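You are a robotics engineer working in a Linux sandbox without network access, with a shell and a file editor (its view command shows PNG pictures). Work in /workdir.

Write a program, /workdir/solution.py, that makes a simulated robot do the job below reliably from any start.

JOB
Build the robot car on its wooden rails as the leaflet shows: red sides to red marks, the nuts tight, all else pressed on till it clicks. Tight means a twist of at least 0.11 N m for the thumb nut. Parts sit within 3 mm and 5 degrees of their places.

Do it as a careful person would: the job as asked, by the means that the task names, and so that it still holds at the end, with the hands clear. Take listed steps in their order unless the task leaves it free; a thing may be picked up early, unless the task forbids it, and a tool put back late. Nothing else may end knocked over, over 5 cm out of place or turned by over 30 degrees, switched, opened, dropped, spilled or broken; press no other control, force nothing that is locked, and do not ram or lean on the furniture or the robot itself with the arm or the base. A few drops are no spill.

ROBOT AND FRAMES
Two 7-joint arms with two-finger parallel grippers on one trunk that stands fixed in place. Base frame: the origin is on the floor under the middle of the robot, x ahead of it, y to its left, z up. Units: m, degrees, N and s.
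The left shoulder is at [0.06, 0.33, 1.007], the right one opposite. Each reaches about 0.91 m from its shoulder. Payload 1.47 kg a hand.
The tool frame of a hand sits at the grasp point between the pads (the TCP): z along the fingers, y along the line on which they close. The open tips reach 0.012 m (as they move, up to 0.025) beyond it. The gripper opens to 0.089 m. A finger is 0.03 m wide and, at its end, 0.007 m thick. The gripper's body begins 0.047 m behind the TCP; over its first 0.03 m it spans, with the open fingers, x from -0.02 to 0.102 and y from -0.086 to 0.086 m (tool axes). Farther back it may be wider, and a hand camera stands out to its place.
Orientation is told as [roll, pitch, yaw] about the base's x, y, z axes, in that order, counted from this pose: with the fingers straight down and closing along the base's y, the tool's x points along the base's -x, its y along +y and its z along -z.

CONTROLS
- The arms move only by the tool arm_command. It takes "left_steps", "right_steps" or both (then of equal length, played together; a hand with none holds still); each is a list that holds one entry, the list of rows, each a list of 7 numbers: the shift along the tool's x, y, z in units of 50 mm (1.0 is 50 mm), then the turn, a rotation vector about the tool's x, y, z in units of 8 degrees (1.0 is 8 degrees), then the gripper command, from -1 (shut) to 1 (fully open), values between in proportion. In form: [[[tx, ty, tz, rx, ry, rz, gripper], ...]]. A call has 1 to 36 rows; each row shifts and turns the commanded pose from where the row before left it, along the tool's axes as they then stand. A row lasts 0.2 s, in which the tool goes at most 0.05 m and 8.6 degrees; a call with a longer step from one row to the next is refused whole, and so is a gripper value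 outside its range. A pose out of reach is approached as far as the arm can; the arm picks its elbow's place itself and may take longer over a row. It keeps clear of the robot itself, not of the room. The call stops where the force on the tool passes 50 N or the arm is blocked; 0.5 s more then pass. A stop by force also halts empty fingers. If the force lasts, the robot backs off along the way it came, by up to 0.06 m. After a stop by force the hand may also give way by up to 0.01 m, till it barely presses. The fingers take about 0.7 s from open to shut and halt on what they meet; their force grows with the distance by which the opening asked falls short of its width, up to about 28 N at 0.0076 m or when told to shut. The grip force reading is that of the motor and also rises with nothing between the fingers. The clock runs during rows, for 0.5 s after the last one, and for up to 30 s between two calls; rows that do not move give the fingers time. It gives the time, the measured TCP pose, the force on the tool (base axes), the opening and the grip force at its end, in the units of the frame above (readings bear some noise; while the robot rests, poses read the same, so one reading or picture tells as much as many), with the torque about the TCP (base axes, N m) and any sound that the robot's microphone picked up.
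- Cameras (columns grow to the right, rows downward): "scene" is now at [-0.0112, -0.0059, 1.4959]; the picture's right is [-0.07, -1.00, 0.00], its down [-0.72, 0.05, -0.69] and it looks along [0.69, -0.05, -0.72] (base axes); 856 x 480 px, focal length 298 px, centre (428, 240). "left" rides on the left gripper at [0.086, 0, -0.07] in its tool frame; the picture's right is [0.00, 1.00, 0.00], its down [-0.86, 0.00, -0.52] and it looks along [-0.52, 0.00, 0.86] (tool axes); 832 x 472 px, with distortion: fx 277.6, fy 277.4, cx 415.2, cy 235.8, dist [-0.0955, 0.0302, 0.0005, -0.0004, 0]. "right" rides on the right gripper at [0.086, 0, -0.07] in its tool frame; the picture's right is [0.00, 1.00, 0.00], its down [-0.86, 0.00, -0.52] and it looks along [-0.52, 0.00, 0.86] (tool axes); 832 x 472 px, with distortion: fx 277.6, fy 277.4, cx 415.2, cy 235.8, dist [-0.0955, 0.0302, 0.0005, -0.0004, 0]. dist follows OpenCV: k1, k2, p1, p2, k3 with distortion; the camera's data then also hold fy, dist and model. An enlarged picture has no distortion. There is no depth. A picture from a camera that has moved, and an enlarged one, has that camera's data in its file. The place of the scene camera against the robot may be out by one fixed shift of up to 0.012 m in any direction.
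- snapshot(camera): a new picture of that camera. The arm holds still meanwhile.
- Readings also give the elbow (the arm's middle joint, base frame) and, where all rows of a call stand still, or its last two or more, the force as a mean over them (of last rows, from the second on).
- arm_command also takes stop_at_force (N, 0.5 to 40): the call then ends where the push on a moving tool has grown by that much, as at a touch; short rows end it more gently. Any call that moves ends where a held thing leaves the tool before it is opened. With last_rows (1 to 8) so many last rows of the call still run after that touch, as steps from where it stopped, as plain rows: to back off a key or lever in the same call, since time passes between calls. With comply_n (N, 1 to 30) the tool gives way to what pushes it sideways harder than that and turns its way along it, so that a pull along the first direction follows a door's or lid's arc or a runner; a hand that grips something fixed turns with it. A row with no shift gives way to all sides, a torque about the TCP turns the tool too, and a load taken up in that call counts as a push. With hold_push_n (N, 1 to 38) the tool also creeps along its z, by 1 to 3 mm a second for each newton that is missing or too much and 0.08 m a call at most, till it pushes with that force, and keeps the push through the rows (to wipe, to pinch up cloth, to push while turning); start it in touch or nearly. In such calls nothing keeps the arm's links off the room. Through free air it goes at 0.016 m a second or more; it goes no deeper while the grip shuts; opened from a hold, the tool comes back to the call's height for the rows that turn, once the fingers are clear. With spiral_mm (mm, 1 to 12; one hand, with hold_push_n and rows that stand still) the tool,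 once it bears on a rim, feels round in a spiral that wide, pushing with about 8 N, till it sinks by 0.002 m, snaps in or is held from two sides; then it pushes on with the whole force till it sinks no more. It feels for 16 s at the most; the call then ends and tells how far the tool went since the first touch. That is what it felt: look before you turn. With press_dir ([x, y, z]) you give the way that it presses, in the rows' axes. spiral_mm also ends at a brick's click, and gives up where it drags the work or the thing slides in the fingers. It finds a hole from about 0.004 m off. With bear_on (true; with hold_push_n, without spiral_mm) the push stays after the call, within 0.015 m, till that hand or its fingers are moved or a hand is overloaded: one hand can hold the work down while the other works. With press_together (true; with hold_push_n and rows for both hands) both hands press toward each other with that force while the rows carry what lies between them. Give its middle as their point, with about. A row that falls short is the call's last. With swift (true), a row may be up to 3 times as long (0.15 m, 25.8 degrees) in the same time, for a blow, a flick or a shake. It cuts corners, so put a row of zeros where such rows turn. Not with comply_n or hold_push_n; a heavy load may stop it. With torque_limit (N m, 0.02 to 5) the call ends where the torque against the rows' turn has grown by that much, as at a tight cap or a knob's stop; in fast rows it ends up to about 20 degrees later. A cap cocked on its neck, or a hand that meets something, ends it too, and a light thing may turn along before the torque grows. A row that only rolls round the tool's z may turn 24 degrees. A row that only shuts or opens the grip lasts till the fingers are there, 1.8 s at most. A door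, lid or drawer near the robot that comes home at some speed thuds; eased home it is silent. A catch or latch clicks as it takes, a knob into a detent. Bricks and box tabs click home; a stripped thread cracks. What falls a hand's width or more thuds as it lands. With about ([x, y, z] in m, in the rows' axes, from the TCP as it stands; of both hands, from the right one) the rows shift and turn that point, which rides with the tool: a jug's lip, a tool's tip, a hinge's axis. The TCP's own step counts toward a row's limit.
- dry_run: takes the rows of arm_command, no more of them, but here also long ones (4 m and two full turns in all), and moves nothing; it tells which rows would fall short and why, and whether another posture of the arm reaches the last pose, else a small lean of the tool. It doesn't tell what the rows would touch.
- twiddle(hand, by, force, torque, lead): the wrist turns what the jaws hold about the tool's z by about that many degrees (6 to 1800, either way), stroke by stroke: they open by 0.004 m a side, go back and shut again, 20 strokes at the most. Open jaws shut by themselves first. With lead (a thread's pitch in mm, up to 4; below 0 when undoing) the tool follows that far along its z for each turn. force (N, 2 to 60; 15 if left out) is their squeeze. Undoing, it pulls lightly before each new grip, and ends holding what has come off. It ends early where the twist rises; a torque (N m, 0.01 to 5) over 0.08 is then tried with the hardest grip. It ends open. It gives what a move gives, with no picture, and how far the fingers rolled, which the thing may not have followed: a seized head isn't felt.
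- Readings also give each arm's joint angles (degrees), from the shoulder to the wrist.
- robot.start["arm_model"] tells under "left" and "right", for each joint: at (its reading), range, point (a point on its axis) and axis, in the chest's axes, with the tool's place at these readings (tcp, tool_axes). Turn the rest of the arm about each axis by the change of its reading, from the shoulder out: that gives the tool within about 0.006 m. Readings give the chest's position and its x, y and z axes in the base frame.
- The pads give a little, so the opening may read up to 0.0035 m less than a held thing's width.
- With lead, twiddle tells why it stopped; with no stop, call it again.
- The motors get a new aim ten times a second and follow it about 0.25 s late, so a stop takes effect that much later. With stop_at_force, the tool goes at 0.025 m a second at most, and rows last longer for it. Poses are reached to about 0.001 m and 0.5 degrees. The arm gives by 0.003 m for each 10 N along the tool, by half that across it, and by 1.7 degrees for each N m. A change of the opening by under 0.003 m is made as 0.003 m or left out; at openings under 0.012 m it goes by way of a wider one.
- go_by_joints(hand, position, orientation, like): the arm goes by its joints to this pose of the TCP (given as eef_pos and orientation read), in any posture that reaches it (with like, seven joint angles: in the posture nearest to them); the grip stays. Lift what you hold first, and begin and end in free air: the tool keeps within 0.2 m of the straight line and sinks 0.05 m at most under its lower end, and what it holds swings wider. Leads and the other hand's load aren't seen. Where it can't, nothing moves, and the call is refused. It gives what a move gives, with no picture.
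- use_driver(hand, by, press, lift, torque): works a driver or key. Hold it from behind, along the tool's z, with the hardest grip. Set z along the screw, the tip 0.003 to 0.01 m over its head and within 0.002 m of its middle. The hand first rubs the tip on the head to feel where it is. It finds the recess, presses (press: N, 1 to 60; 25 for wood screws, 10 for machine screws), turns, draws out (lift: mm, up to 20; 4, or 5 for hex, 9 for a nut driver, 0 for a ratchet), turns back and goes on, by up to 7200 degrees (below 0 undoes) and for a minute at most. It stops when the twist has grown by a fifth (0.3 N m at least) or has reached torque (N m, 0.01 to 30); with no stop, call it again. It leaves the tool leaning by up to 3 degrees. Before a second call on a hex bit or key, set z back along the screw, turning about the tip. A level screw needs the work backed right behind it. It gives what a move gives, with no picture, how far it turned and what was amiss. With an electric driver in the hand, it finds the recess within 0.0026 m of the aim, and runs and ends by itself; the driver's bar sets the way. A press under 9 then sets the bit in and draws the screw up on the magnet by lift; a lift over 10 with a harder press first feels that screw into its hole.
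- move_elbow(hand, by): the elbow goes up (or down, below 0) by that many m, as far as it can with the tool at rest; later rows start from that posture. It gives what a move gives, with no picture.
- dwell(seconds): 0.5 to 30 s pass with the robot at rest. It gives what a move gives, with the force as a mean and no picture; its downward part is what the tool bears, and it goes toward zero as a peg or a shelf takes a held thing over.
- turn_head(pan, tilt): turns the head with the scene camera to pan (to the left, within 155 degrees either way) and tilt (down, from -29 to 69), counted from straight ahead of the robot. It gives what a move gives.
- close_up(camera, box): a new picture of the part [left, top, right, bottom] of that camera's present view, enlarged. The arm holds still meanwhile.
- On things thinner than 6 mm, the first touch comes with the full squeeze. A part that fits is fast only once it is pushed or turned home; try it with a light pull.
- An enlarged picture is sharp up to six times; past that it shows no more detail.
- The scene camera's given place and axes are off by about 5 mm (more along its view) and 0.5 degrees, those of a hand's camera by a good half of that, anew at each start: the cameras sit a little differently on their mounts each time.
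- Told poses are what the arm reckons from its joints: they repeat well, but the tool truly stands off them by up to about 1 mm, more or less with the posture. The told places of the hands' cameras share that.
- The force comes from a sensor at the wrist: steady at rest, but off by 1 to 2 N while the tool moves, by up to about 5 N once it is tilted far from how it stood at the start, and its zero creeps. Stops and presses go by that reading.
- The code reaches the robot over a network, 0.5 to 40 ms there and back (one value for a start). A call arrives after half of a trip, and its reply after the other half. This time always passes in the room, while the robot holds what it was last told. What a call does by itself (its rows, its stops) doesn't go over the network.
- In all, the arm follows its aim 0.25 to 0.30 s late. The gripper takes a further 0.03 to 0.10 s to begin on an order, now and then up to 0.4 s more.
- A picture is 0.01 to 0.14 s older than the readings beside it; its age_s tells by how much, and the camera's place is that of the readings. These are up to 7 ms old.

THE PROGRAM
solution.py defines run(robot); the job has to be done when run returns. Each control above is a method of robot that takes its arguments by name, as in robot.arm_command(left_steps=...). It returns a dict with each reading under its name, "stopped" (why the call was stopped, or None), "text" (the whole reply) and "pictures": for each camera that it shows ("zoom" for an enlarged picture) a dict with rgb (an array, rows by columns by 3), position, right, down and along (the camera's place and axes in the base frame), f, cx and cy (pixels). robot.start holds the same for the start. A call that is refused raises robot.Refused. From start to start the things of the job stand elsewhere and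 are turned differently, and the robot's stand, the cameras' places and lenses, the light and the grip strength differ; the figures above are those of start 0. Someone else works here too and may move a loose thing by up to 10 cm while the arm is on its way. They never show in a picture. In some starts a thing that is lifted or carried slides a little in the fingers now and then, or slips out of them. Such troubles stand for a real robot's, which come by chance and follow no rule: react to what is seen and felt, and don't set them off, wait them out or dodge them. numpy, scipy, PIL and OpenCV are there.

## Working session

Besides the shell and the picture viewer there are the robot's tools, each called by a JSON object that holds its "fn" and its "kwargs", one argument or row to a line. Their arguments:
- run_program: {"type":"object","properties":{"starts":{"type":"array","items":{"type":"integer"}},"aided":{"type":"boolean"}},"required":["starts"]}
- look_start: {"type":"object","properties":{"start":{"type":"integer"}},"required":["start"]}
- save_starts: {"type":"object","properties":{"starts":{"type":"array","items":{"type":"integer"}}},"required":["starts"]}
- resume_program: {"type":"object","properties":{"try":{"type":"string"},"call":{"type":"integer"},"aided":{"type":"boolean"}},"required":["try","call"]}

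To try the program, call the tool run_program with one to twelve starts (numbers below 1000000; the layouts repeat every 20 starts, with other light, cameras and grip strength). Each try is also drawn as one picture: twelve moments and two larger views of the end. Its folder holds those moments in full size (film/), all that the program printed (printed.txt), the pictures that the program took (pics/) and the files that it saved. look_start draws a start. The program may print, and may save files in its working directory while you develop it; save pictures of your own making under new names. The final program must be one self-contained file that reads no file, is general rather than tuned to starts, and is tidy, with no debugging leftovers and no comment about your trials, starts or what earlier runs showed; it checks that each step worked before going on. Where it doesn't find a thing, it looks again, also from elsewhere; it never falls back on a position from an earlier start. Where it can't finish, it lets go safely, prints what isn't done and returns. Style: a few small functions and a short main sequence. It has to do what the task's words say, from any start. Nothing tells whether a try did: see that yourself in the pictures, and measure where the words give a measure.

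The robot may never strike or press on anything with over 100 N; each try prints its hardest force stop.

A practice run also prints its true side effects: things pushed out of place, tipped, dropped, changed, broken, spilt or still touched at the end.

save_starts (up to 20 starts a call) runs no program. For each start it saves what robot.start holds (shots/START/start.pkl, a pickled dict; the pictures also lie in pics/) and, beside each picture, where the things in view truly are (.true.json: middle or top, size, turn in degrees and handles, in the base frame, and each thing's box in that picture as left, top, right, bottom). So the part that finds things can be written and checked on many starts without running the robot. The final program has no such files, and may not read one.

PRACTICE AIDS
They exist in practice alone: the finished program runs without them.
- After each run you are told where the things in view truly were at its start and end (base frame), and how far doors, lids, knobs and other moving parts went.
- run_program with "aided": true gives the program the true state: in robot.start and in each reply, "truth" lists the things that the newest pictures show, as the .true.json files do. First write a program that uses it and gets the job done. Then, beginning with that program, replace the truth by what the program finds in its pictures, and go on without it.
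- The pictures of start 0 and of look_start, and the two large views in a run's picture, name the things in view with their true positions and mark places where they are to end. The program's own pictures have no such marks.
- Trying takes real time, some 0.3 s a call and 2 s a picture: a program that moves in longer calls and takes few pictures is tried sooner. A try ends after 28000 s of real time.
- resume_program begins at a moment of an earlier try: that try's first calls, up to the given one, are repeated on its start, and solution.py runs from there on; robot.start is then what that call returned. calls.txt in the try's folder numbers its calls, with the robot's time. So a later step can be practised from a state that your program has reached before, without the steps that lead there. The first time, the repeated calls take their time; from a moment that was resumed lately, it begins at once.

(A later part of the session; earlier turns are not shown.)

{"fn": "run_program", "kwargs": {
  "starts": [72,73,74,75,76,77,78]
}}

```text
start 72: the program ran to its end; ended at 1535 s after 928 calls; force stops 0; side effects: none; picture: runs/045_start72/film.png
truly, at the start (base frame, m): gear motor middle [0.607, 0.085, 0.762], turned 177.0 degrees; gear motor middle [0.606, -0.195, 0.762], turned 3.0 degrees; long spacer middle [0.712, 0.08, 0.769], turned -90.0 degrees; long spacer middle [0.712, -0.19, 0.769], turned -90.0 degrees; long spacer middle [0.712, 0.13, 0.769], turned -90.0 degrees; long spacer middle [0.712, -0.24, 0.769], turned -90.0 degrees; upper deck middle [0.774, 0.235, 0.77], turned -90.0 degrees; motor strap middle [0.587, 0.15, 0.763], turned -90.0 degrees; motor strap middle [0.587, -0.26, 0.763], turned -90.0 degrees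; green power pack middle [0.652, -0.27, 0.765], turned -90.0 degrees; motor driver unit middle [0.652, 0.16, 0.764], turned -90.0 degrees; headlight bar middle [0.586, -0.355, 0.764], turned -90.0 degrees; thumb nut middle [0.747, -0.32, 0.757], turned -90.0 degrees; thumb nut middle [0.747, -0.37, 0.757], turned -90.0 degrees; thumb nut middle [0.697, -0.32, 0.757], turned -90.0 degrees; thumb nut middle [0.697, -0.37, 0.757], turned -90.0 degrees
truly, at the end (base frame, m): gear motor middle [0.756, -0.013, 0.795], turned 91.0 degrees; gear motor middle [0.757, -0.094, 0.795], turned 90.0 degrees; long spacer middle [0.673, -0.009, 0.802], turned -24.0 degrees; long spacer middle [0.673, -0.099, 0.802], turned -133.0 degrees; long spacer middle [0.801, -0.015, 0.802], turned -89.0 degrees; long spacer middle [0.801, -0.092, 0.802], turned 9.0 degrees; upper deck middle [0.737, -0.054, 0.827], turned -90.0 degrees; motor strap middle [0.758, -0.019, 0.798], turned -90.0 degrees; motor strap middle [0.759, -0.089, 0.798], turned -90.0 degrees; green power pack middle [0.702, -0.054, 0.799], turned -90.0 degrees; motor driver unit middle [0.667, -0.054, 0.799], turned -90.0 degrees; headlight bar middle [0.635, -0.054, 0.798], turned -90.0 degrees; thumb nut middle [0.801, -0.091, 0.833], turned -137.0 degrees; thumb nut middle [0.673, -0.099, 0.833], turned -93.0 degrees; thumb nut middle [0.8, -0.015, 0.833], turned -137.0 degrees; thumb nut middle [0.672, -0.009, 0.833], turned -44.0 degrees
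drop:range(0,20,2)

start 73: the program crashed; ended at 2142 s after 1187 calls; force stops 0; side effects: none; picture: runs/045_start73/film.png
truly, at the start (base frame, m): gear motor middle [0.607, 0.085, 0.762], turned 177.0 degrees; gear motor middle [0.606, -0.195, 0.762], turned 3.0 degrees; long spacer middle [0.712, 0.08, 0.769], turned -90.0 degrees; long spacer middle [0.712, -0.19, 0.769], turned -90.0 degrees; long spacer middle [0.712, 0.13, 0.769], turned -90.0 degrees; long spacer middle [0.712, -0.24, 0.769], turned -90.0 degrees; upper deck middle [0.774, 0.235, 0.77], turned -90.0 degrees; motor strap middle [0.587, 0.15, 0.763], turned -90.0 degrees; motor strap middle [0.587, -0.26, 0.763], turned -90.0 degrees; green power pack middle [0.652, -0.27, 0.765], turned -90.0 degrees; motor driver unit middle [0.652, 0.16, 0.764], turned -90.0 degrees; headlight bar middle [0.586, -0.355, 0.764], turned -90.0 degrees; thumb nut middle [0.747, -0.32, 0.757], turned -90.0 degrees; thumb nut middle [0.747, -0.37, 0.757], turned -90.0 degrees; thumb nut middle [0.697, -0.32, 0.757], turned -90.0 degrees; thumb nut middle [0.697, -0.37, 0.757], turned -90.0 degrees
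truly, at the end (base frame, m): gear motor middle [0.755, -0.015, 0.795], turned -125.0 degrees; gear motor middle [0.755, -0.095, 0.795], turned -58.0 degrees; long spacer middle [0.8, -0.017, 0.813], turned -100.0 degrees; long spacer middle [0.8, -0.093, 0.802], turned -112.0 degrees; long spacer middle [0.793, -0.038, 0.789], turned -22.0 degrees; long spacer middle [0.687, -0.238, 0.757], turned -105.0 degrees; upper deck middle [0.735, -0.056, 0.828], turned -90.0 degrees; motor strap middle [0.758, -0.02, 0.798], turned -90.0 degrees; motor strap middle [0.758, -0.09, 0.798], turned -90.0 degrees; green power pack middle [0.702, -0.055, 0.799], turned -90.0 degrees; motor driver unit middle [0.667, -0.055, 0.799], turned -90.0 degrees; headlight bar middle [0.635, -0.056, 0.798], turned -90.0 degrees; thumb nut middle [0.747, -0.32, 0.757], turned -90.0 degrees; thumb nut middle [0.747, -0.37, 0.757], turned -90.0 degrees; thumb nut middle [0.698, -0.32, 0.757], turned -90.0 degrees; thumb nut middle [0.698, -0.37, 0.757], turned -90.0 degrees
drop:range(1,20,2)
FAILED 7 spacer the spacer could not be fitted in many attempts
FAILED 9 spacer the spacer could not be fitted in many attempts
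FAILED 10 spacer the spacer could not be fitted in many attempts
FAILED 11 upper deck the car is not to be seen
Traceback (most recent call last):
  File "solution.py", line 1488, in do
    self.fit_on(move.hand, seat)
    ~~~~~~~~~~~^^^^^^^^^^^^^^^^^
  File "solution.py", line 1439, in fit_on
    self.check(hand, kind, seat)
    ~~~~~~~~~~^^^^^^^^^^^^^^^^^^
  File "solution.py", line 1421, in check
    raise Trouble(f'the {kind.name} does not sit in its place')
<run_path>.Trouble: the upper deck does not sit in its place

During handling of the above exception, another exception occurred:

Traceback (most recent call last):
  File "solution.py", line 1598, in run
    job.do(kind, seat)
    ~~~~~~^^^^^^^^^^^^
  File "solution.py", line 1498, in do
    self.recover()
    ~~~~~~~~~~~~^^
  File "solution.py", line 1456, in recover
    raise GiveUp('the car is not to be seen')
<run_path>.GiveUp: the car is not to be seen

During handling of the above exception, another exception occurred:

Traceback (most recent call last):
  File "solution.py", line 1653, in run
    plain_run(robot)
    ~~~~~~~~~^^^^^^^
  File "solution.py", line 1602, in run
    job.recover()
    ~~~~~~~~~~~^^
  File "solution.py", line 1456, in recover
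    raise GiveUp('the car is not to be seen')
<run_path>.GiveUp: the car is not to be seen

start 74: the program ran to its end; ended at 1530 s after 874 calls; force stops 0; side effects: none; picture: runs/045_start74/film.png
truly, at the start (base frame, m): gear motor middle [0.607, 0.085, 0.762], turned 177.0 degrees; gear motor middle [0.606, -0.195, 0.762], turned 3.0 degrees; long spacer middle [0.712, 0.08, 0.769], turned -90.0 degrees; long spacer middle [0.712, -0.19, 0.769], turned -90.0 degrees; long spacer middle [0.712, 0.13, 0.769], turned -90.0 degrees; long spacer middle [0.712, -0.24, 0.769], turned -90.0 degrees; upper deck middle [0.774, 0.235, 0.77], turned -90.0 degrees; motor strap middle [0.587, 0.15, 0.763], turned -90.0 degrees; motor strap middle [0.587, -0.26, 0.763], turned -90.0 degrees; green power pack middle [0.652, -0.27, 0.765], turned -90.0 degrees; motor driver unit middle [0.652, 0.16, 0.764], turned -90.0 degrees; headlight bar middle [0.586, -0.355, 0.764], turned -90.0 degrees; thumb nut middle [0.747, -0.32, 0.757], turned -90.0 degrees; thumb nut middle [0.747, -0.37, 0.757], turned -90.0 degrees; thumb nut middle [0.697, -0.32, 0.757], turned -90.0 degrees; thumb nut middle [0.697, -0.37, 0.757], turned -90.0 degrees
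truly, at the end (base frame, m): gear motor middle [0.755, -0.014, 0.795], turned 91.0 degrees; gear motor middle [0.756, -0.095, 0.795], turned 91.0 degrees; long spacer middle [0.672, -0.01, 0.802], turned -90.0 degrees; long spacer middle [0.672, -0.101, 0.802], turned -95.0 degrees; long spacer middle [0.8, -0.017, 0.802], turned -88.0 degrees; long spacer middle [0.8, -0.093, 0.802], turned -85.0 degrees; upper deck middle [0.736, -0.055, 0.827], turned -90.0 degrees; motor strap middle [0.758, -0.02, 0.798], turned -90.0 degrees; motor strap middle [0.758, -0.09, 0.798], turned -90.0 degrees; green power pack middle [0.702, -0.055, 0.799], turned -90.0 degrees; motor driver unit middle [0.667, -0.055, 0.799], turned -90.0 degrees; headlight bar middle [0.635, -0.056, 0.798], turned -89.0 degrees; thumb nut middle [0.672, -0.01, 0.833], turned -80.0 degrees; thumb nut middle [0.672, -0.1, 0.833], turned -85.0 degrees; thumb nut middle [0.8, -0.016, 0.833], turned -79.0 degrees; thumb nut middle [0.8, -0.092, 0.833], turned -93.0 degrees
drop:[1,3,4,6,11,16,17,18,19]
FAILED 17 antenna the antenna could not be fitted in many attempts

start 75: the program ran to its end; ended at 1233 s after 757 calls; force stops 0; side effects: none; picture: runs/045_start75/film.png
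truly, at the start (base frame, m): gear motor middle [0.606, 0.085, 0.762], turned 177.0 degrees; gear motor middle [0.606, -0.195, 0.762], turned 3.0 degrees; long spacer middle [0.712, 0.08, 0.769], turned -90.0 degrees; long spacer middle [0.712, -0.19, 0.769], turned -90.0 degrees; long spacer middle [0.712, 0.13, 0.769], turned -90.0 degrees; long spacer middle [0.712, -0.24, 0.769], turned -90.0 degrees; upper deck middle [0.774, 0.235, 0.77], turned -90.0 degrees; motor strap middle [0.587, 0.15, 0.763], turned -90.0 degrees; motor strap middle [0.587, -0.26, 0.763], turned -90.0 degrees; green power pack middle [0.652, -0.27, 0.765], turned -90.0 degrees; motor driver unit middle [0.652, 0.16, 0.764], turned -90.0 degrees; headlight bar middle [0.586, -0.355, 0.764], turned -90.0 degrees; thumb nut middle [0.747, -0.32, 0.757], turned -90.0 degrees; thumb nut middle [0.747, -0.37, 0.757], turned -90.0 degrees; thumb nut middle [0.697, -0.32, 0.757], turned -90.0 degrees; thumb nut middle [0.697, -0.37, 0.757], turned -90.0 degrees
truly, at the end (base frame, m): gear motor middle [0.756, -0.013, 0.795], turned 91.0 degrees; gear motor middle [0.757, -0.094, 0.795], turned 91.0 degrees; long spacer middle [0.673, -0.009, 0.802], turned -77.0 degrees; long spacer middle [0.673, -0.099, 0.802], turned 144.0 degrees; long spacer middle [0.801, -0.015, 0.802], turned -87.0 degrees; long spacer middle [0.801, -0.092, 0.802], turned -115.0 degrees; upper deck middle [0.736, -0.054, 0.827], turned -90.0 degrees; motor strap middle [0.758, -0.019, 0.798], turned -90.0 degrees; motor strap middle [0.759, -0.089, 0.798], turned -90.0 degrees; green power pack middle [0.702, -0.054, 0.8], turned -90.0 degrees; motor driver unit middle [0.667, -0.054, 0.799], turned -90.0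 degrees; headlight bar middle [0.635, -0.054, 0.798], turned -90.0 degrees; thumb nut middle [0.672, -0.009, 0.833], turned -76.0 degrees; thumb nut middle [0.673, -0.099, 0.833], turned -99.0 degrees; thumb nut middle [0.8, -0.015, 0.833], turned -93.0 degrees; thumb nut middle [0.801, -0.091, 0.833], turned -99.0 degrees
drop:[4,5,8,10,11,13,17,18]

start 76: the program ran to its end; ended at 1544 s after 912 calls; force stops 0; side effects: none; picture: runs/045_start76/film.png
truly, at the start (base frame, m): gear motor middle [0.607, 0.085, 0.762], turned 177.0 degrees; gear motor middle [0.606, -0.195, 0.762], turned 3.0 degrees; long spacer middle [0.712, 0.08, 0.769], turned -90.0 degrees; long spacer middle [0.712, -0.19, 0.769], turned -90.0 degrees; long spacer middle [0.712, 0.13, 0.769], turned -90.0 degrees; long spacer middle [0.712, -0.24, 0.769], turned -90.0 degrees; upper deck middle [0.774, 0.235, 0.77], turned -90.0 degrees; motor strap middle [0.587, 0.15, 0.763], turned -90.0 degrees; motor strap middle [0.587, -0.26, 0.763], turned -90.0 degrees; green power pack middle [0.652, -0.27, 0.765], turned -90.0 degrees; motor driver unit middle [0.652, 0.16, 0.764], turned -90.0 degrees; headlight bar middle [0.586, -0.355, 0.764], turned -90.0 degrees; thumb nut middle [0.747, -0.32, 0.757], turned -90.0 degrees; thumb nut middle [0.747, -0.37, 0.757], turned -90.0 degrees; thumb nut middle [0.697, -0.32, 0.757], turned -90.0 degrees; thumb nut middle [0.697, -0.37, 0.757], turned -90.0 degrees
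truly, at the end (base frame, m): gear motor middle [0.752, -0.024, 0.795], turned 89.0 degrees; gear motor middle [0.751, -0.104, 0.795], turned -52.0 degrees; long spacer middle [0.669, -0.019, 0.802], turned -76.0 degrees; long spacer middle [0.667, -0.108, 0.802], turned -112.0 degrees; long spacer middle [0.797, -0.028, 0.802], turned -94.0 degrees; long spacer middle [0.795, -0.103, 0.802], turned -98.0 degrees; upper deck middle [0.733, -0.065, 0.828], turned -91.0 degrees; motor strap middle [0.755, -0.03, 0.798], turned -91.0 degrees; motor strap middle [0.754, -0.1, 0.798], turned -91.0 degrees; green power pack middle [0.698, -0.064, 0.799], turned -91.0 degrees; motor driver unit middle [0.663, -0.064, 0.799], turned -91.0 degrees; headlight bar middle [0.631, -0.063, 0.798], turned -91.0 degrees; thumb nut middle [0.669, -0.019, 0.833], turned -88.0 degrees; thumb nut middle [0.155, 0.07, 0.053], turned -96.0 degrees; thumb nut middle [0.803, -0.092, 0.833], turned 180.0 degrees; thumb nut middle [0.81, -0.122, 0.761], turned 37.0 degrees
drop:[0,2,5,6,11,16,17,18,19]
FAILED 19 right wheel no right wheel is to be seen

start 77: the program ran to its end; ended at 987 s after 602 calls; force stops 0; side effects: none; picture: runs/045_start77/film.png
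truly, at the start (base frame, m): gear motor middle [0.607, 0.085, 0.762], turned 177.0 degrees; gear motor middle [0.606, -0.195, 0.762], turned 3.0 degrees; long spacer middle [0.712, 0.08, 0.769], turned -90.0 degrees; long spacer middle [0.712, -0.19, 0.769], turned -90.0 degrees; long spacer middle [0.712, 0.13, 0.769], turned -90.0 degrees; long spacer middle [0.712, -0.24, 0.769], turned -90.0 degrees; upper deck middle [0.774, 0.235, 0.77], turned -90.0 degrees; motor strap middle [0.587, 0.15, 0.763], turned -90.0 degrees; motor strap middle [0.587, -0.26, 0.763], turned -90.0 degrees; green power pack middle [0.652, -0.27, 0.765], turned -90.0 degrees; motor driver unit middle [0.652, 0.16, 0.764], turned -90.0 degrees; headlight bar middle [0.586, -0.355, 0.764], turned -90.0 degrees; thumb nut middle [0.747, -0.32, 0.757], turned -90.0 degrees; thumb nut middle [0.747, -0.37, 0.757], turned -90.0 degrees; thumb nut middle [0.697, -0.32, 0.757], turned -90.0 degrees; thumb nut middle [0.697, -0.37, 0.757], turned -90.0 degrees
truly, at the end (base frame, m): gear motor middle [0.755, -0.014, 0.795], turned 90.0 degrees; gear motor middle [0.755, -0.095, 0.795], turned 90.0 degrees; long spacer middle [0.671, -0.01, 0.802], turned -85.0 degrees; long spacer middle [0.671, -0.1, 0.802], turned -90.0 degrees; long spacer middle [0.799, -0.016, 0.802], turned -90.0 degrees; long spacer middle [0.799, -0.093, 0.802], turned -90.0 degrees; upper deck middle [0.734, -0.055, 0.827], turned -90.0 degrees; motor strap middle [0.757, -0.02, 0.798], turned -90.0 degrees; motor strap middle [0.757, -0.09, 0.798], turned -90.0 degrees; green power pack middle [0.701, -0.055, 0.799], turned -90.0 degrees; motor driver unit middle [0.666, -0.055, 0.799], turned -90.0 degrees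; headlight bar middle [0.634, -0.055, 0.798], turned -90.0 degrees; thumb nut middle [0.799, -0.092, 0.833], turned -80.0 degrees; thumb nut middle [0.671, -0.1, 0.833], turned -87.0 degrees; thumb nut middle [0.799, -0.016, 0.833], turned 13.0 degrees; thumb nut middle [0.671, -0.01, 0.833], turned -77.0 degrees
flip8

start 78: the program ran to its end; ended at 1054 s after 649 calls; force stops 0; side effects: none; picture: runs/045_start78/film.png
truly, at the start (base frame, m): gear motor middle [0.607, 0.085, 0.762], turned 177.0 degrees; gear motor middle [0.606, -0.195, 0.762], turned 3.0 degrees; long spacer middle [0.712, 0.08, 0.769], turned -90.0 degrees; long spacer middle [0.712, -0.19, 0.769], turned -90.0 degrees; long spacer middle [0.712, 0.13, 0.769], turned -90.0 degrees; long spacer middle [0.712, -0.24, 0.769], turned -90.0 degrees; upper deck middle [0.774, 0.235, 0.77], turned -90.0 degrees; motor strap middle [0.587, 0.15, 0.763], turned -90.0 degrees; motor strap middle [0.587, -0.26, 0.763], turned -90.0 degrees; green power pack middle [0.652, -0.27, 0.765], turned -90.0 degrees; motor driver unit middle [0.652, 0.16, 0.764], turned -90.0 degrees; headlight bar middle [0.586, -0.355, 0.764], turned -90.0 degrees; thumb nut middle [0.747, -0.32, 0.757], turned -90.0 degrees; thumb nut middle [0.747, -0.37, 0.757], turned -90.0 degrees; thumb nut middle [0.697, -0.32, 0.757], turned -90.0 degrees; thumb nut middle [0.697, -0.37, 0.757], turned -90.0 degrees
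truly, at the end (base frame, m): gear motor middle [0.756, -0.015, 0.795], turned 91.0 degrees; gear motor middle [0.756, -0.096, 0.795], turned 90.0 degrees; long spacer middle [0.672, -0.01, 0.802], turned -72.0 degrees; long spacer middle [0.672, -0.101, 0.802], turned -114.0 degrees; long spacer middle [0.8, -0.017, 0.802], turned -84.0 degrees; long spacer middle [0.8, -0.093, 0.802], turned -98.0 degrees; upper deck middle [0.736, -0.055, 0.827], turned -90.0 degrees; motor strap middle [0.758, -0.02, 0.798], turned -89.0 degrees; motor strap middle [0.758, -0.09, 0.798], turned -90.0 degrees; green power pack middle [0.702, -0.055, 0.799], turned -90.0 degrees; motor driver unit middle [0.667, -0.055, 0.799], turned -89.0 degrees; headlight bar middle [0.635, -0.056, 0.798], turned -89.0 degrees; thumb nut middle [0.8, -0.093, 0.833], turned -78.0 degrees; thumb nut middle [0.672, -0.1, 0.833], turned -91.0 degrees; thumb nut middle [0.8, -0.017, 0.833], turned -81.0 degrees; thumb nut middle [0.672, -0.01, 0.833], turned -93.0 degrees
flip0
```

```bash
cd /workdir; python3 dev/summ.py 045 | cut -c1-220; grep -h -A1 UNWIND runs/045*/log.txt | cut -c1-200
```

```text
045_start72 drop:range(0,20,2) wall 1683 cpu 356 MB 569
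   0 DROP[-74 116 75 ]
   2 DROP[39 35 50 ] put
   4 DROP[ -54 -166 78]
   6 DROP[-99 -92 75]
   8 DROP[ 81 -38 81] put put
   9 SLIP
   10 DROP[ -5 -135 61]
   11 SLIP
   12 DROP[ 42 -79 69]
   14 DROP[-46 45 64 ] put put put
   16 DROP[-108 296 54] moved
   18 DROP[57 77 29]
045_start73 drop:range(1,20,2) wall 2107 cpu 548 MB 571
   1 DROP[ 36 -40 73 ] put SLIP
   3 DROP[ -79 -154 74 ]
   5 DROP[-59 119 76]
   7 DROP[81 38 70] nosit nogo put nogo put nogo put nogo put SLIP nogo put nogo put FAILED
   9 notin notin way notin notin way notin way moved FAILED
   10 notin noway noway noway noway notin noway noway noway FAILED
   11 DROP[-27 67 69] put nosit FAILED
045_start74 drop:[1,3,4,6,11,16,17,18,19] wall 1698 cpu 430 MB 562
   1 DROP[ -54 -102 75 ]
   3 DROP[-10 -86 76]
   4 moved put put DROP[-46 -67 76] put
   6 DROP[-85 -0 23 ]
   11 DROP[-53 0 70]
   16 DROP[ 5 0 64]
   17 DROP[ 65 -29 106] noway noway noway noway noway noway noway noway FAILED
   18 DROP[57 77 11 ]
   19 DROP[ 57 -77 95]
045_start75 drop:[4,5,8,10,11,13,17,18] wall 1361 cpu 265 MB 561
   4 DROP[-17 0 78] put
   5 DROP[-58 95 76]
   8 DROP[ -6 -186 81]
   10 DROP[-22 -99 81] put
   11 DROP[-52 0 70]
   13 DROP[ 22 -200 69]
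   17 DROP[ 100 -291 85]
   18 DROP[57 77 11 ]
045_start76 drop:[0,2,5,6,11,16,17,18,19] wall 1611 cpu 399 MB 581
   0 DROP[-109 140 55]
   2 DROP[-129 204 76] put
   5 DROP[-52 0 67] moved
   6 DROP[-130 -300 74]
   11 DROP[ 47 266 70]
   16 DROP[ 5 0 74] put
   17 DROP[ 101 -288 86]
   18 DROP[57 77 11 ] moved reach put reach put reach put skew put put
   19 FAILED
045_start77 flip8 wall 1165 cpu 174 MB 544
   5 noclick put
   12 SLIP
045_start78 flip0 wall 1196 cpu 211 MB 555
   0 SLIP put
   1 SLIP
   12 moved
   16 SLIP
[682] UNWIND right [-108.5   14.5  118.6  119.   -21.4   47.8   19.9] [-3.5, -9.1, 15.5, 121.1, -2.9, 46.3, 13.7]
[682]   unwound [ -7.   -6.7  11.8 119.5  -0.6  45.5   5.2] (584,-287,1039 lean 22 yaw 0 roll -0)
--
[1032] UNWIND right [ 117.7   15.  -117.1  119.1   17.2   46.6   -7.2] [-3.5, -9.1, 15.5, 121.1, -2.9, 46.3, 13.7]
[1032]   unwound [ -2.8  -6.4   8.  119.3  -1.4  45.1   6. ] (586,-285,1040 lean 22 yaw 0 roll -0)
--
[1399] UNWIND left [ 140.8    4.6 -123.5  115.4   -3.9   46.2   20. ] [41.9, -9.8, -27.3, 120.6, -13.0, 47.6, 21.2]
[1399]   unwound [ 44.1  -2.6 -24.8 115.1 -11.4  46.9  25.3] (582,175,1038 lean 22 yaw -0 roll -0)
--
[1577] UNWIND left [ 116.2   15.8 -103.2  115.6   13.2   46.7    8.2] [41.9, -9.8, -27.3, 120.6, -13.0, 47.6, 21.2]
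[1577]   unwound [ 47.3  -3.4 -27.8 116.  -12.2  46.2  25.8] (580,175,1038 lean 22 yaw -0 roll 0)
--
[1776] UNWIND left [ 116.8   14.1 -103.1  115.5   10.8   46.5   10.2] [41.9, -9.8, -27.3, 120.6, -13.0, 47.6, 21.2]
[1776]   unwound [ 47.1  -2.8 -27.6 115.2 -11.7  46.9  26.1] (581,175,1038 lean 22 yaw 0 roll 0)
--
[419] UNWIND right [-71.9  63.5 113.9 114.  -73.   84.5  49.8] [-14.9, -9.7, 26.2, 120.8, -0.3, 46.4, 11.9]
[419]   unwound [-18.5  -7.6  23.4 120.3   1.1  44.5   4.8] (582,-283,1039 lean 22 yaw -0 roll 0)
--
[1001] UNWIND right [ 116.8   16.3 -116.4  119.4   18.7   46.9   -7.9] [-14.9, -9.7, 26.2, 120.8, -0.3, 46.4, 11.9]
[1001]   unwound [-13.   -7.1  17.9 120.    0.2  44.7   5.2] (584,-285,1039 lean 22 yaw -0 roll 0)
--
[639] UNWIND right [-96.9  22.9 111.  118.7 -33.6  51.   28.4] [-15.1, -9.7, 26.2, 120.8, 0.2, 46.5, 11.6]
[639]   unwound [-16.5  -7.4  21.1 120.3   1.1  44.4   4.1] (583,-285,1040 lean 22 yaw 0 roll 0)
--
[752] UNWIND right [-85.4  36.5 107.3 116.  -49.1  61.   38.2] [-15.1, -9.7, 26.2, 120.8, 0.2, 46.5, 11.6]
[752]   unwound [-17.   -6.8  21.8 119.3   0.5  45.3   4.7] (585,-284,1040 lean 22 yaw 0 roll 0)
--
[912] UNWIND right [ 63.8 -11.3 -54.9 119.5 -16.7  46.2  17.2] [-15.1, -9.7, 26.2, 120.8, 0.2, 46.5, 11.6]
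[912]   unwound [-15.1  -6.7  19.8 119.8   0.8  44.8   4.5] (585,-284,1037 lean 22 yaw 0 roll -0)
--
[780] UNWIND right [ 115.5   17.2 -115.8  118.6   20.4   48.3   -9.5] [41.8, -9.8, -27.2, 120.7, -13.3, 47.3, 21.3]
[780]   unwound [ 38.6  -8.1 -31.4 119.1  -9.1  46.5  11.6] (583,-284,1044 lean 22 yaw 0 roll -0)
--
[944] UNWIND left [-37.5  -4.9  54.4 115.8  -3.   46.   19.1] [42.5, -10.0, -27.9, 120.8, -13.7, 47.3, 21.7]
[944]   unwound [ 42.3  -2.9 -23.4 115.5 -11.   46.7  24.7] (582,177,1038 lean 22 yaw -0 roll 0)
--
[1283] UNWIND right [119.9 -84.8 -55.7 113.9 -89.5 106.3  53. ] [41.8, -9.8, -27.2, 120.7, -13.3, 47.3, 21.3]
[1283]   unwound [ 38.3  -8.2 -30.8 120.2 -10.1  45.5  12.8] (582,-283,1038 lean 22 yaw -0 roll 0)
--
[379] UNWIND right [ 106.5   20.3 -107.7  119.1   25.6   47.8  -13.3] [17.1, -8.8, -4.1, 121.0, -7.5, 46.5, 16.9]
[379]   unwound [ 18.9  -5.4 -12.9 120.   -4.9  44.4   8.2] (587,-285,1027 lean 21 yaw 0 roll 0)
--
[732] UNWIND right [ 94.7 -39.5 -71.8 117.1 -52.1  62.3  40.5] [17.1, -8.8, -4.1, 121.0, -7.5, 46.5, 16.9]
[732]   unwound [ 18.6  -7.5 -12.6 121.2  -5.4  44.    9.2] (582,-286,1036 lean 22 yaw -0 roll -0)
--
[299] UNWIND right [-93.1  23.3 106.9 119.2 -34.8  50.5  29.4] [-14.4, -9.8, 25.7, 121.2, -0.1, 45.9, 11.9]
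[299]   unwound [-16.3  -5.9  21.  121.1   0.2  43.2   4.9] (585,-287,1023 lean 21 yaw -0 roll 0)
--
[435] UNWIND right [ 102.    26.1 -105.7  118.6   32.9   50.8  -18.2] [-14.4, -9.8, 25.7, 121.2, -0.1, 45.9, 11.9]
[435]   unwound [-14.3  -5.8  19.2 120.3  -0.1  44.2   4.6] (585,-286,1026 lean 21 yaw 1 roll 0)
--
[771] UNWIND right [ 75.  -17.8 -63.3 119.2 -26.2  48.9  23.6] [-14.4, -9.8, 25.7, 121.2, -0.1, 45.9, 11.9]
[771]   unwound [-13.   -7.6  17.6 120.1   0.8  45.    4.4] (583,-286,1042 lean 22 yaw 0 roll -0)
```

```bash
cd /workdir; awk '/=== 7 /,/=== 8 /' runs/045_start73/log.txt | grep -v "slid\|dry" | cut -c1-210 | head -70
```

```text
[492] === 7 call 304 wall 521 cpu 109 MB 555
[495] find spacer 95 7  0.77[713. 130. 767.] 0.74[713.  80. 767.] 0.79[ 712. -239.  766.] 0.70[ 712. -190.  767.]
[503]  inspect 97 [0.73, 0.72, 0.66] [713.39 130.67 768.58] up +z tilt 0 x@-22 0.65
[503]   plan left 0.14 w 12.0 at (709,131,803 lean 30 yaw -7 roll 0) to seat (795,-18,835 lean 30 yaw -0 roll 0)
[509]   look 99 [0.36 0.15 0.05] 1.0
[513]   gripped 12.0 12.0 27.9 [-0.6 -0.1 -0.7] [ 0.06 -0.55  0.09]
[519] DROP spacer cut 16 hover 15 at [81.   38.   70.97]
[519] TROUBLE spacer injected
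[526] car 100 0.4 [717.32 -54.29 782.82   0.13   0.05  -0.41] 0.93
[534]   check 102 [-0.81  0.05 -0.56 -0.1  -1.05 -0.01] 0.41 car [718.58 -54.04 783.96  -0.02   0.05  -0.1 ] 0.92
[534]   check 103 [-1.    1.01  0.41 -1.29 -1.26 -0.  ] 0.14 car [718.85 -54.04 784.07  -0.02   0.02  -0.13] 0.9
[537] find spacer 104 11  0.85[712.  82. 767.] 0.73[749.  18. 755.] 0.81[ 871. -217.  795.] 0.75[ 711. -239.  768.]
[543]  inspect 106 [0.73, 0.74, 0.64] [713.48  80.68 768.7 ] up -z tilt 0 x@56 0.68
[543]   plan left 0.14 w 12.0 at (709,81,803 lean 30 yaw -4 roll 0) to seat (795,-16,837 lean 30 yaw -0 roll 0)
[548]   look 108 [0.16 0.27 0.05] 1.0
[552]   gripped 12.0 12.0 28.5 [-0.5 -0.2 -0.9] [ 0.48 -0.12  0.27]
[556]   sight 109 car [718.87 -52.77 782.26   0.     0.    -0.19] 0.68 155 off [-0.18 -1.03 65.26  0.23 -0.52 -0.05]
[558]   sight 110 car [718.8  -52.7  782.35  -0.    -0.    -0.58] 0.75 101 off [-0.38  0.1  51.99 -0.19 -0.25  0.4 ]
[562]   short [ 0.73 -0.09 42.55]
[562]   short [ 0.73 -0.09 42.55]
[565]     l {'stop_at_force': 6} [797.13 -16.27 847.2 ] F [-0.9 -0.2  0.5] T [ 0.06 -0.11  0.02] gap 12.0 in row 11 (left hand): the force on the tool changed by as much as  {}
[565]   short [ 1.14 -1.18 11.75]
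[566]     l {'stop_at_force': 6} [797.13 -16.37 847.2 ] F [-0.4 -0.1  0.7] T [ 0.02 -0.17  0.02] gap 12.0 in row 3 (left hand): the force on the tool changed by as much as w {}
[566]   short [ 1.14 -1.28 11.75]
[568]     l {'stop_at_force': 6} [797.13 -16.27 847.2 ] F [-1.1 -0.1  1. ] T [ 0.06 -0.14  0.03] gap 12.0 in row 3 (left hand): the force on the tool changed by as much as w {}
[569]     l {'stop_at_force': 4} [797.03 -16.07 847.2 ] F [-0.6  0.2  0.9] T [ 0.04 -0.16  0.02] gap 12.0 in row 4 (left hand): the force on the tool changed by as much as w {}
[573]   check 111 [-1.4   0.39  2.81 -0.51 -1.44  0.03] 0.82 car [719.   -53.79 783.58  -0.01   0.01  -0.41] 0.71
[573] TROUBLE spacer the spacer does not sit in its place
[576] car 112 0.54 [717.76 -54.09 782.73   0.13   0.06  -0.56] 0.91
[585]   check 114 [ 0.87 -0.88  2.82  0.84  0.94 -0.01] 1.0 car [719.07 -53.99 784.1   -0.01   0.05  -0.16] 0.92
[585]   check 115 [ 0.81  1.37  3.03 -1.54  0.9  -0.01] 0.73 car [719.05 -53.77 783.86  -0.02   0.03  -0.16] 0.88
[589] find spacer 116 8  0.71[749.  17. 755.] 0.76[ 711. -239.  766.] 0.79[ 894. -214.  755.] 0.71[ 711. -190.  769.]
[595]  inspect 118 [0.24, 0.38, 0.54] [758.63 -17.07 806.58] up -x tilt 33 z@92 0.54
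[604]  inspect 120 [0.72, 0.73, 0.64] [ 712.05 -240.05  767.32] up -z tilt 0 x@2 0.67
[604]   plan right 0.09 w 12.0 at (708,-240,802 lean 30 yaw 2 roll 0) to seat (796,-16,836 lean 30 yaw -0 roll 0)
[609]   look 122 [ 0.59 -0.48 -0.06] 1.0
[613]   gripped 12.0 12.0 27.8 [0.5 0.6 0.4] [-0.17 -0.23  0.25]
[618]   sight 123 car [718.34 -53.87 782.93  -0.02   0.01  -0.43] 0.8 108 off [ 1.   -0.13 63.76  0.08 -1.24  0.52]
[620]   sight 124 car [718.16 -52.85 781.81   0.01  -0.    -0.63] 0.68 120 off [ 0.17 -1.08 53.78 -0.29 -0.48  0.24]
[623]     r {'stop_at_force': 2.5} [795.3  -14.86 885.29] F [0.1 0.  0.8] T [ 0.02  0.06 -0.03] gap 12.0 in row 7 (right hand): the force on the tool changed by as much as  {}
[623]   short [ 0.12  0.31 49.82]
[626]     r {'hold_push_n': 3.5} [795.5  -14.56 884.79] F [-0.3 -0.3  3.9] T [ 0.02  0.12 -0.02] gap 12.0  {}
[626]   short [ 0.41  0.61 49.33]
[629]     r {'hold_push_n': 3.5} [795.7  -15.86 885.09] F [-0.5 -0.5  4.1] T [ 0.    0.1  -0.02] gap 12.0  {}
[629]   short [ 0.35 -0.11 49.6 ]
[632]     r {'hold_push_n': 3.5} [794.4  -15.16 881.99] F [ 0.3 -0.2  3.5] T [ 0.01  0.05 -0.02] gap 12.0  {}
[632]   short [-0.96  0.2  46.5 ]
[635]     r {'hold_push_n': 3.5} [795.5  -15.46 881.89] F [0.2 0.1 3.8] T [-0.02  0.03 -0.03] gap 12.0  {}
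[635]   short [ 0.14  0.24 46.4 ]
[639]   sight 125 car [717.61 -53.72 782.5    0.01   0.    -0.22] 0.76 109 off [ 1.14  0.43 61.66  0.23 -0.83 -0.74]
[642]   sight 126 car [718.01 -53.69 782.77  -0.01   0.01  -0.12] 0.67 135 off [-0.54 -0.82 53.04 -0.1  -0.32  0.15]
[646]     r {'stop_at_force': 2.5} [795.75 -15.57 882.37] F [ 0.2 -0.1  1.4] T [ 0.03  0.09 -0.02] gap 12.0 in row 12 (right hand): the force on the tool changed by as much as {}
[646]   short [ 0.27 -0.   45.63]
[649]     r {'hold_push_n': 3.5} [795.75 -15.97 882.07] F [0. 0. 4.] T [ 0.01  0.02 -0.01] gap 12.0  {}
[649]   short [ 0.46 -0.41 45.34]
[652]     r {'hold_push_n': 3.5} [794.95 -15.57 882.27] F [ 0.7 -0.5  3.4] T [0.03 0.07 0.  ] gap 12.0  {}
[652]   short [-0.63  0.08 45.52]
[655]     r {'hold_push_n': 3.5} [795.35 -15.77 882.27] F [ 0.6 -0.3  3.2] T [0.05 0.11 0.  ] gap 12.0  {}
[655]   short [-0.14 -0.15 45.53]
[658]     r {'hold_push_n': 3.5} [795.75 -15.47 881.97] F [0.4 0.2 3.2] T [ 0.    0.02 -0.02] gap 12.0  {}
[658]   short [ 0.08  0.26 45.22]
[662]   sight 127 car [717.55 -53.81 782.84  -0.    -0.    -0.19] 0.79 128 off [-0.04 -0.32 62.95  0.1  -0.05  0.21]
[664]   sight 128 car [717.89 -53.71 782.77  -0.     0.01  -0.07] 0.65 131 off [-0.14  0.14 53.09  0.13 -0.29 -0.41]
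[668]     r {'stop_at_force': 2.5} [796.3  -15.63 882.28] F [0.3 0.  1.1] T [ 0.03  0.11 -0.01] gap 12.0 in row 13 (right hand): the force on the tool changed by as much as {}
[668]   short [ 0.88  0.04 45.31]
[672]     r {'hold_push_n': 3.5} [796.6  -15.43 882.08] F [-0.3 -0.4  3.1] T [ 0.02  0.11 -0.01] gap 12.0  {}
[672]   short [ 1.27  0.19 45.11]
[674]     r {'hold_push_n': 3.5} [795.8  -15.53 882.18] F [0.9 0.1 3.4] T [0.08 0.05 0.01] gap 12.0  {}
[674]   short [ 0.1   0.25 45.19]
[678]     r {'hold_push_n': 3.5} [795.8  -14.93 881.88] F [ 0.6 -0.2  3.2] T [0.06 0.06 0.  ] gap 12.0  {}
```

```bash
cd /workdir && awk '/=== 17 /,/=== 18 /' runs/045_start74/log.txt | grep -v "slid\|dry" | cut -c1-210 | head -24; echo ......; awk '/=== 18 /,/=== 20 /' runs/045_start76/log.txt | grep -v "slid\|dry\|short" | cut -c1-230 | head -90
```

```text
[1100] === 17 call 676 wall 1187 cpu 247 MB 562
[1103] find antenna 208 1  0.81[ 819. -346.  795.]
[1111]  inspect 210 [0.8, 0.11, 0.55] [ 818.72 -345.58  794.71] up +z tilt 0 x@0 0.66
[1111]   plan right 0.03 w 8.0 at (814,-346,811 lean 28 yaw 0 roll 0) to seat (778,-56,882 lean 28 yaw -0 roll -0)
[1117]   look 212 [ 0.33 -0.22  0.08] 0.94
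[1121]   gripped 8.0 8.0 28.1 [-1.1 -0.1  0.2] [ 0.02  0.18 -0.01]
[1127] DROP antenna cut 15 hover 19 at [ 65.   -29.99 106.09]
[1127] TROUBLE antenna injected
[1134] car 213 0.39 [719.12 -56.86 784.89   0.12   0.    -0.24] 0.88
[1134] find antenna 215 3  0.52[821. -80. 829.] 0.54[795.  22. 860.] 0.57[796.  99. 806.]
[1151]  inspect 217 [0.19, 0.75, 0.72] [841.47 -51.48 754.84] up -y tilt 0 z@-137 0.69
[1151] TROUBLE antenna there is no way to take the antenna
[1162] car 219 0.39 [719.19 -56.66 784.9    0.12   0.    -0.25] 0.92
[1162] find antenna 221 3  0.50[841. -58. 795.] 0.61[785.  81. 830.] 0.52[791.  25. 866.]
[1176]  inspect 223 [0.19, 0.81, 0.77] [841.3  -51.1  755.52] up -y tilt 0 z@-137 0.75
[1176] TROUBLE antenna there is no way to take the antenna
[1185] car 225 0.37 [719.22 -56.65 784.9    0.12   0.    -0.21] 0.9
[1185] find antenna 227 4  0.51[829. -71. 814.] 0.58[769.  46. 862.] 0.54[798.  15. 851.] 0.52[789. 102. 820.]
[1197]  inspect 229 [0.21, 0.77, 0.75] [841.35 -51.49 755.96] up +x tilt 0 z@-137 0.71
[1197] TROUBLE antenna there is no way to take the antenna
[1205] car 231 0.37 [719.27 -56.56 784.85   0.12  -0.    -0.26] 0.89
[1205] find antenna 233 4  0.54[835. -65. 805.] 0.63[ 819. -345.  796.] 0.60[778.  61. 845.] 0.52[788.  27. 870.]
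[1220]  inspect 235 [0.22, 0.75, 0.72] [841.16 -51.53 754.94] up +x tilt 0 z@-137 0.69
[1220] TROUBLE antenna there is no way to take the antenna
......
[1055] === 18 call 670 wall 1081 cpu 238 MB 565
[1058] find left wheel 207 2  0.60[809.  95. 782.] 0.62[ 809. -203.  779.]
[1065]  inspect 209 [0.61, 0.62, 0.59] [809.49  94.07 780.17] up +x tilt 0 z@-180 0.56
[1065]   plan left 1.08 w 62.0 at (805,105,794 lean 0 yaw 90 roll 18) to seat (768,21,806 lean 0 yaw 90 roll 33)
[1075]   look 211 [-0.24  0.07 -0.35] 0.88
[1079]   gripped 61.6 62.0 27.8 [-0.4  0.1  0.2] [0.44 0.2  0.77]
[1086] DROP left wheel cut 19 hover 12 at [57.1  77.05 11.2 ]
[1086] TROUBLE left wheel injected
[1094] car 212 0.52 [717.96 -53.47 784.59   0.09   0.04  -0.18] 0.94
[1094] find left wheel 214 2  0.57[879.  37. 781.] 0.63[ 810. -202.  780.]
[1107]  inspect 216 [0.4, 0.38, 0.41] [885.83  25.73 780.46] up +z tilt 23 x@-8 0.41
[1107]   plan left 3.63 w 26.18 at (878,38,819 lean 54 yaw -4 roll 8) to (array([620.  , 106.53]), 'up +z tilt 0 x@-30') (629,108,819 lean 30 yaw -30 roll 0)
[1132]   look 218 [ 1.54 -1.45 -0.66] 0.31
[1132] TROUBLE left wheel the left wheel has moved
[1136] car 219 0.58 [717.92 -53.6  784.7    0.09   0.04  -0.11] 0.93
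[1136] find left wheel 221 2  0.54[880.  37. 781.] 0.63[ 809. -203.  781.]
[1150]  inspect 223 [0.37, 0.34, 0.36] [886.48  27.7  779.58] up +z tilt 0 x@-3 0.29
[1160]  inspect 225 [0.56, 0.58, 0.56] [ 808.97 -202.44  780.63] up +x tilt 0 z@-0 0.53
[1160]   plan right 0.92 w 62.0 at (804,-213,794 lean -0 yaw -90 roll -20) to seat (769,20,808 lean 0 yaw 90 roll 25)
[1160]   plan right 1.1 w 62.0 at (806,-213,794 lean -0 yaw -90 roll -12) to seat (768,20,807 lean 0 yaw 90 roll 33)
[1160]   plan right 1.13 w 62.0 at (805,-213,794 lean -0 yaw -90 roll -19) to seat (766,20,806 lean 0 yaw 90 roll 41)
[1167]   look 227 [ 0.52 -0.15  0.08] 0.94
[1171]   gripped 61.6 62.0 27.9 [-0.9  0.4 -1.4] [ 0.13 -0.5   0.5 ]
[1176] TROUBLE left wheel the right arm does not reach that far
[1182]     r {'stop_at_force': 2.5} [ 804.43 -214.6   794.05] F [ 0.1  0.1 -0.6] T [-0.04 -0.08  0.  ] gap 61.6 in row 9 (right hand): the force on the tool changed by as much as  {}
[1182]   down [-0.14 -0.25  0.22] [ 0.1  0.1 -0.6]
[1190] car 229 0.51 [717.8  -53.96 784.67   0.09   0.04  -0.08] 0.93
[1190] find left wheel 231 2  0.61[ 809. -203.  781.] 0.62[882.  32. 782.]
[1205]  inspect 233 [0.59, 0.57, 0.53] [ 808.89 -202.64  780.67] up +z tilt 0 x@-180 0.51
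[1205]   plan right 0.91 w 62.0 at (804,-214,794 lean -0 yaw -90 roll -20) to seat (769,19,808 lean 0 yaw 90 roll 25)
[1205]   plan right 1.1 w 62.0 at (806,-214,794 lean -0 yaw -90 roll -12) to seat (768,19,807 lean 0 yaw 90 roll 33)
[1205]   plan right 1.13 w 62.0 at (805,-214,794 lean -0 yaw -90 roll -19) to seat (766,19,806 lean 0 yaw 90 roll 41)
[1212]   look 235 [ 0.63 -0.05  0.03] 0.94
[1215]   gripped 61.2 62.0 27.8 [-0.3  0.2 -1.7] [0.23 0.83 0.01]
[1220] TROUBLE left wheel the right arm does not reach that far
[1227]     r {'stop_at_force': 2.5} [ 805.13 -212.88  793.73] F [-0.4  0.  -1. ] T [-0.01 -0.13 -0.01] gap 61.2 in row 11 (right hand): the force on the tool changed by as much as {}
[1227]   down [0.42 0.27 0.25] [-0.4  0.  -1. ]
[1235] car 237 0.53 [717.54 -53.81 784.58   0.09   0.05  -0.19] 0.95
[1235] find left wheel 239 2  0.59[ 808. -203.  782.] 0.59[884.  33. 780.]
[1248]  inspect 241 [0.58, 0.59, 0.53] [ 808.91 -201.96  780.69] up +x tilt 0 z@2 0.53
[1248]   plan right 0.9 w 62.0 at (805,-213,794 lean -0 yaw -88 roll -20) to seat (769,20,808 lean 0 yaw 90 roll 25)
[1248]   plan right 1.09 w 62.0 at (806,-213,794 lean -0 yaw -88 roll -12) to seat (768,20,807 lean 0 yaw 90 roll 33)
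[1248]   plan right 1.12 w 62.0 at (805,-213,794 lean -0 yaw -88 roll -19) to seat (766,20,806 lean 0 yaw 90 roll 41)
[1254]   look 243 [ 0.31 -0.3   0.49] 0.95
[1257]   gripped 61.2 62.0 27.8 [-0.7  0.2 -1.4] [ 0.39 -0.01  0.2 ]
[1266] TROUBLE left wheel the right arm does not reach that far
[1276]     r {'stop_at_force': 2.5} [ 805.27 -213.25  794.97] F [-0.6 -0.3 -1. ] T [ 0.04 -0.11  0.  ] gap 61.2 in row 10 (right hand): the force on the tool changed by as much as {}
[1276]   down [0.47 0.25 1.09] [-0.6 -0.3 -1. ]
[1283] UNWIND right [119.9 -84.8 -55.7 113.9 -89.5 106.3  53. ] [41.8, -9.8, -27.2, 120.7, -13.3, 47.3, 21.3]
[1283]   unwound [ 38.3  -8.2 -30.8 120.2 -10.1  45.5  12.8] (582,-283,1038 lean 22 yaw -0 roll 0)
[1283] car 245 0.49 [717.87 -53.87 783.89   0.11  -0.02   0.26] 0.86
[1283] find left wheel 247 3  0.61[ 810. -202.  780.] 0.57[875.  22. 782.] 0.53[878.  39. 782.]
[1299]  inspect 249 [0.56, 0.57, 0.53] [ 808.92 -202.11  780.68] up -z tilt 0 x@1 0.51
[1299]   plan right 0.9 w 62.0 at (805,-213,794 lean 0 yaw -89 roll -20) to seat (769,20,807 lean 0 yaw 90 roll 25)
[1305]   look 251 [ 0.58 -0.15  0.22] 0.9
[1309]   gripped 61.6 62.0 27.7 [-1.2 -0.4 -0.5] [ 0.7  -0.2   0.44]
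[1318]     r {} [769.06  34.24 889.59] F [-0.6  0.4 -2.4] T [-0.05 -0.19 -0.03] gap 61.6  {'heard': 'pop, thud'}
[1318] TROUBLE left wheel the left wheel does not sit in the fingers as it should
[1329]   down [ 0.23 -0.78 -2.45] [-0.6 -0.1 -1.9]
[1337] car 254 0.34 [717.91 -55.11 784.26   0.1    0.04  -0.37] 0.88
[1337] find left wheel 256 3  1.02[ 797. -187.  786.] 0.60[883.  34. 780.] 0.31[ 797. -201.  780.]
[1351]  inspect 258 [0.28, 0.54, 0.76] [ 802.17 -186.23  775.58] up +y tilt 24 z@-40 0.8
[1351]   plan right 3.16 w 62.08 at (789,-192,789 lean 67 yaw 36 roll 10) to (array([ 600.  , -215.11]), 'up +z tilt 0 x@-150') (609,-231,789 lean -45 yaw -60 roll 0)
[1361]   look 260 [ 0.01 -0.05 -0.03] 0.76
[1365]   gripped 61.6 62.08 27.7 [ 0.2  0.3 -4.1] [-0.42  0.13  0.17]
[1377]     r {'stop_at_force': 2.5} [ 609.85 -231.39  788.97] F [ 2.3 -0.3  1.8] T [-0.06  0.22  0.2 ] gap 61.6 in row 11 (right hand): the force on the tool changed by as much as {}
[1377]   down [ 0.29 -0.05  0.55] [ 2.3 -0.3  1.8]
[1384] find left wheel 262 3  0.94[ 599. -215.  782.] 0.55[881.  17. 781.] 0.54[878.  38. 782.]
[1391]  inspect 264 [0.65, 0.65, 0.6] [ 598.92 -214.73  780.47] up +z tilt 0 x@-151 0.57
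[1391]   plan right 0.71 w 62.0 at (600,-227,794 lean -0 yaw -61 roll -20) to seat (770,18,808 lean 0 yaw 90 roll 25)
[1397]   look 266 [ 0.27 -0.32  0.33] 0.85
[1401]   gripped 61.9 62.0 27.6 [-0.9 -0.7  0. ] [-0.17 -0.1  -0.08]
[1408]   sight 267 car [716.98 -54.07 782.78   0.02   0.06  -0.07] 0.85 121 off [ 1.35 12.98 84.42  0.47 -0.3  -0.02]
[1412]   sight 268 car [716.98 -54.07 782.9    0.     0.    -0.07] 0.0 278 off [-1.13 14.14 -0.03  0.12  0.42 -0.06]
[1416]     r {'stop_at_force': 2.5} [767.81  26.08 806.32] F [-0.6 -0.5 -2.2] T [ 0.06 -0.18  0.02] gap 61.9 in row 12 (right hand): the force on the tool changed by as much as {}
[1419]     r {'hold_push_n': 8} [767.21  21.58 807.72] F [ 4.   7.7 -3.3] T [ 0.25 -0.24  0.1 ] gap 61.9  {}
[1426]     r {'hold_push_n': 14} [767.31  20.78 808.02] F [ 6.7 13.7 -3. ] T [ 0.31 -0.26  0.21] gap 61.9  {}
[1427]     r {'hold_push_n': 22} [765.51  10.98 807.72] F [ 3.1 15.  -2.9] T [ 0.31 -0.24  0.03] gap 61.9  {'heard': 'snap'}
[1432] === 19 call 851 wall 1508 cpu 355 MB 581
[1438] find right wheel 269 2  0.33[878.  19. 780.] 0.30[877.  33. 782.]
[1447]  inspect 271 [0.35, 0.35, 0.34] [884.6   15.05 779.45] up +z tilt 0 x@177 0.27
[1455]  inspect 273 [0.31, 0.32, 0.35] [884.81  17.54 780.44] up -z tilt 38 x@2 0.35
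[1461] find right wheel 275 1  0.46[881.  20. 782.]
[1469]  inspect 277 [0.35, 0.34, 0.33] [884.81  15.05 779.66] up +z tilt 0 x@177 0.27
[1469] find right wheel 275 1 any 0.32[881.  23. 782.]
[1477]  inspect 279 [0.33, 0.32, 0.32] [884.24  15.1  779.62] up +z tilt 0 x@177 0.25
[1483] find right wheel 281 0 
[1483] find right wheel 281 0 any
[1490] find right wheel 283 1  0.34[883.  21. 780.]
[1496]  inspect 285 [0.35, 0.35, 0.33] [884.67  14.95 779.45] up +z tilt 0 x@177 0.27
```

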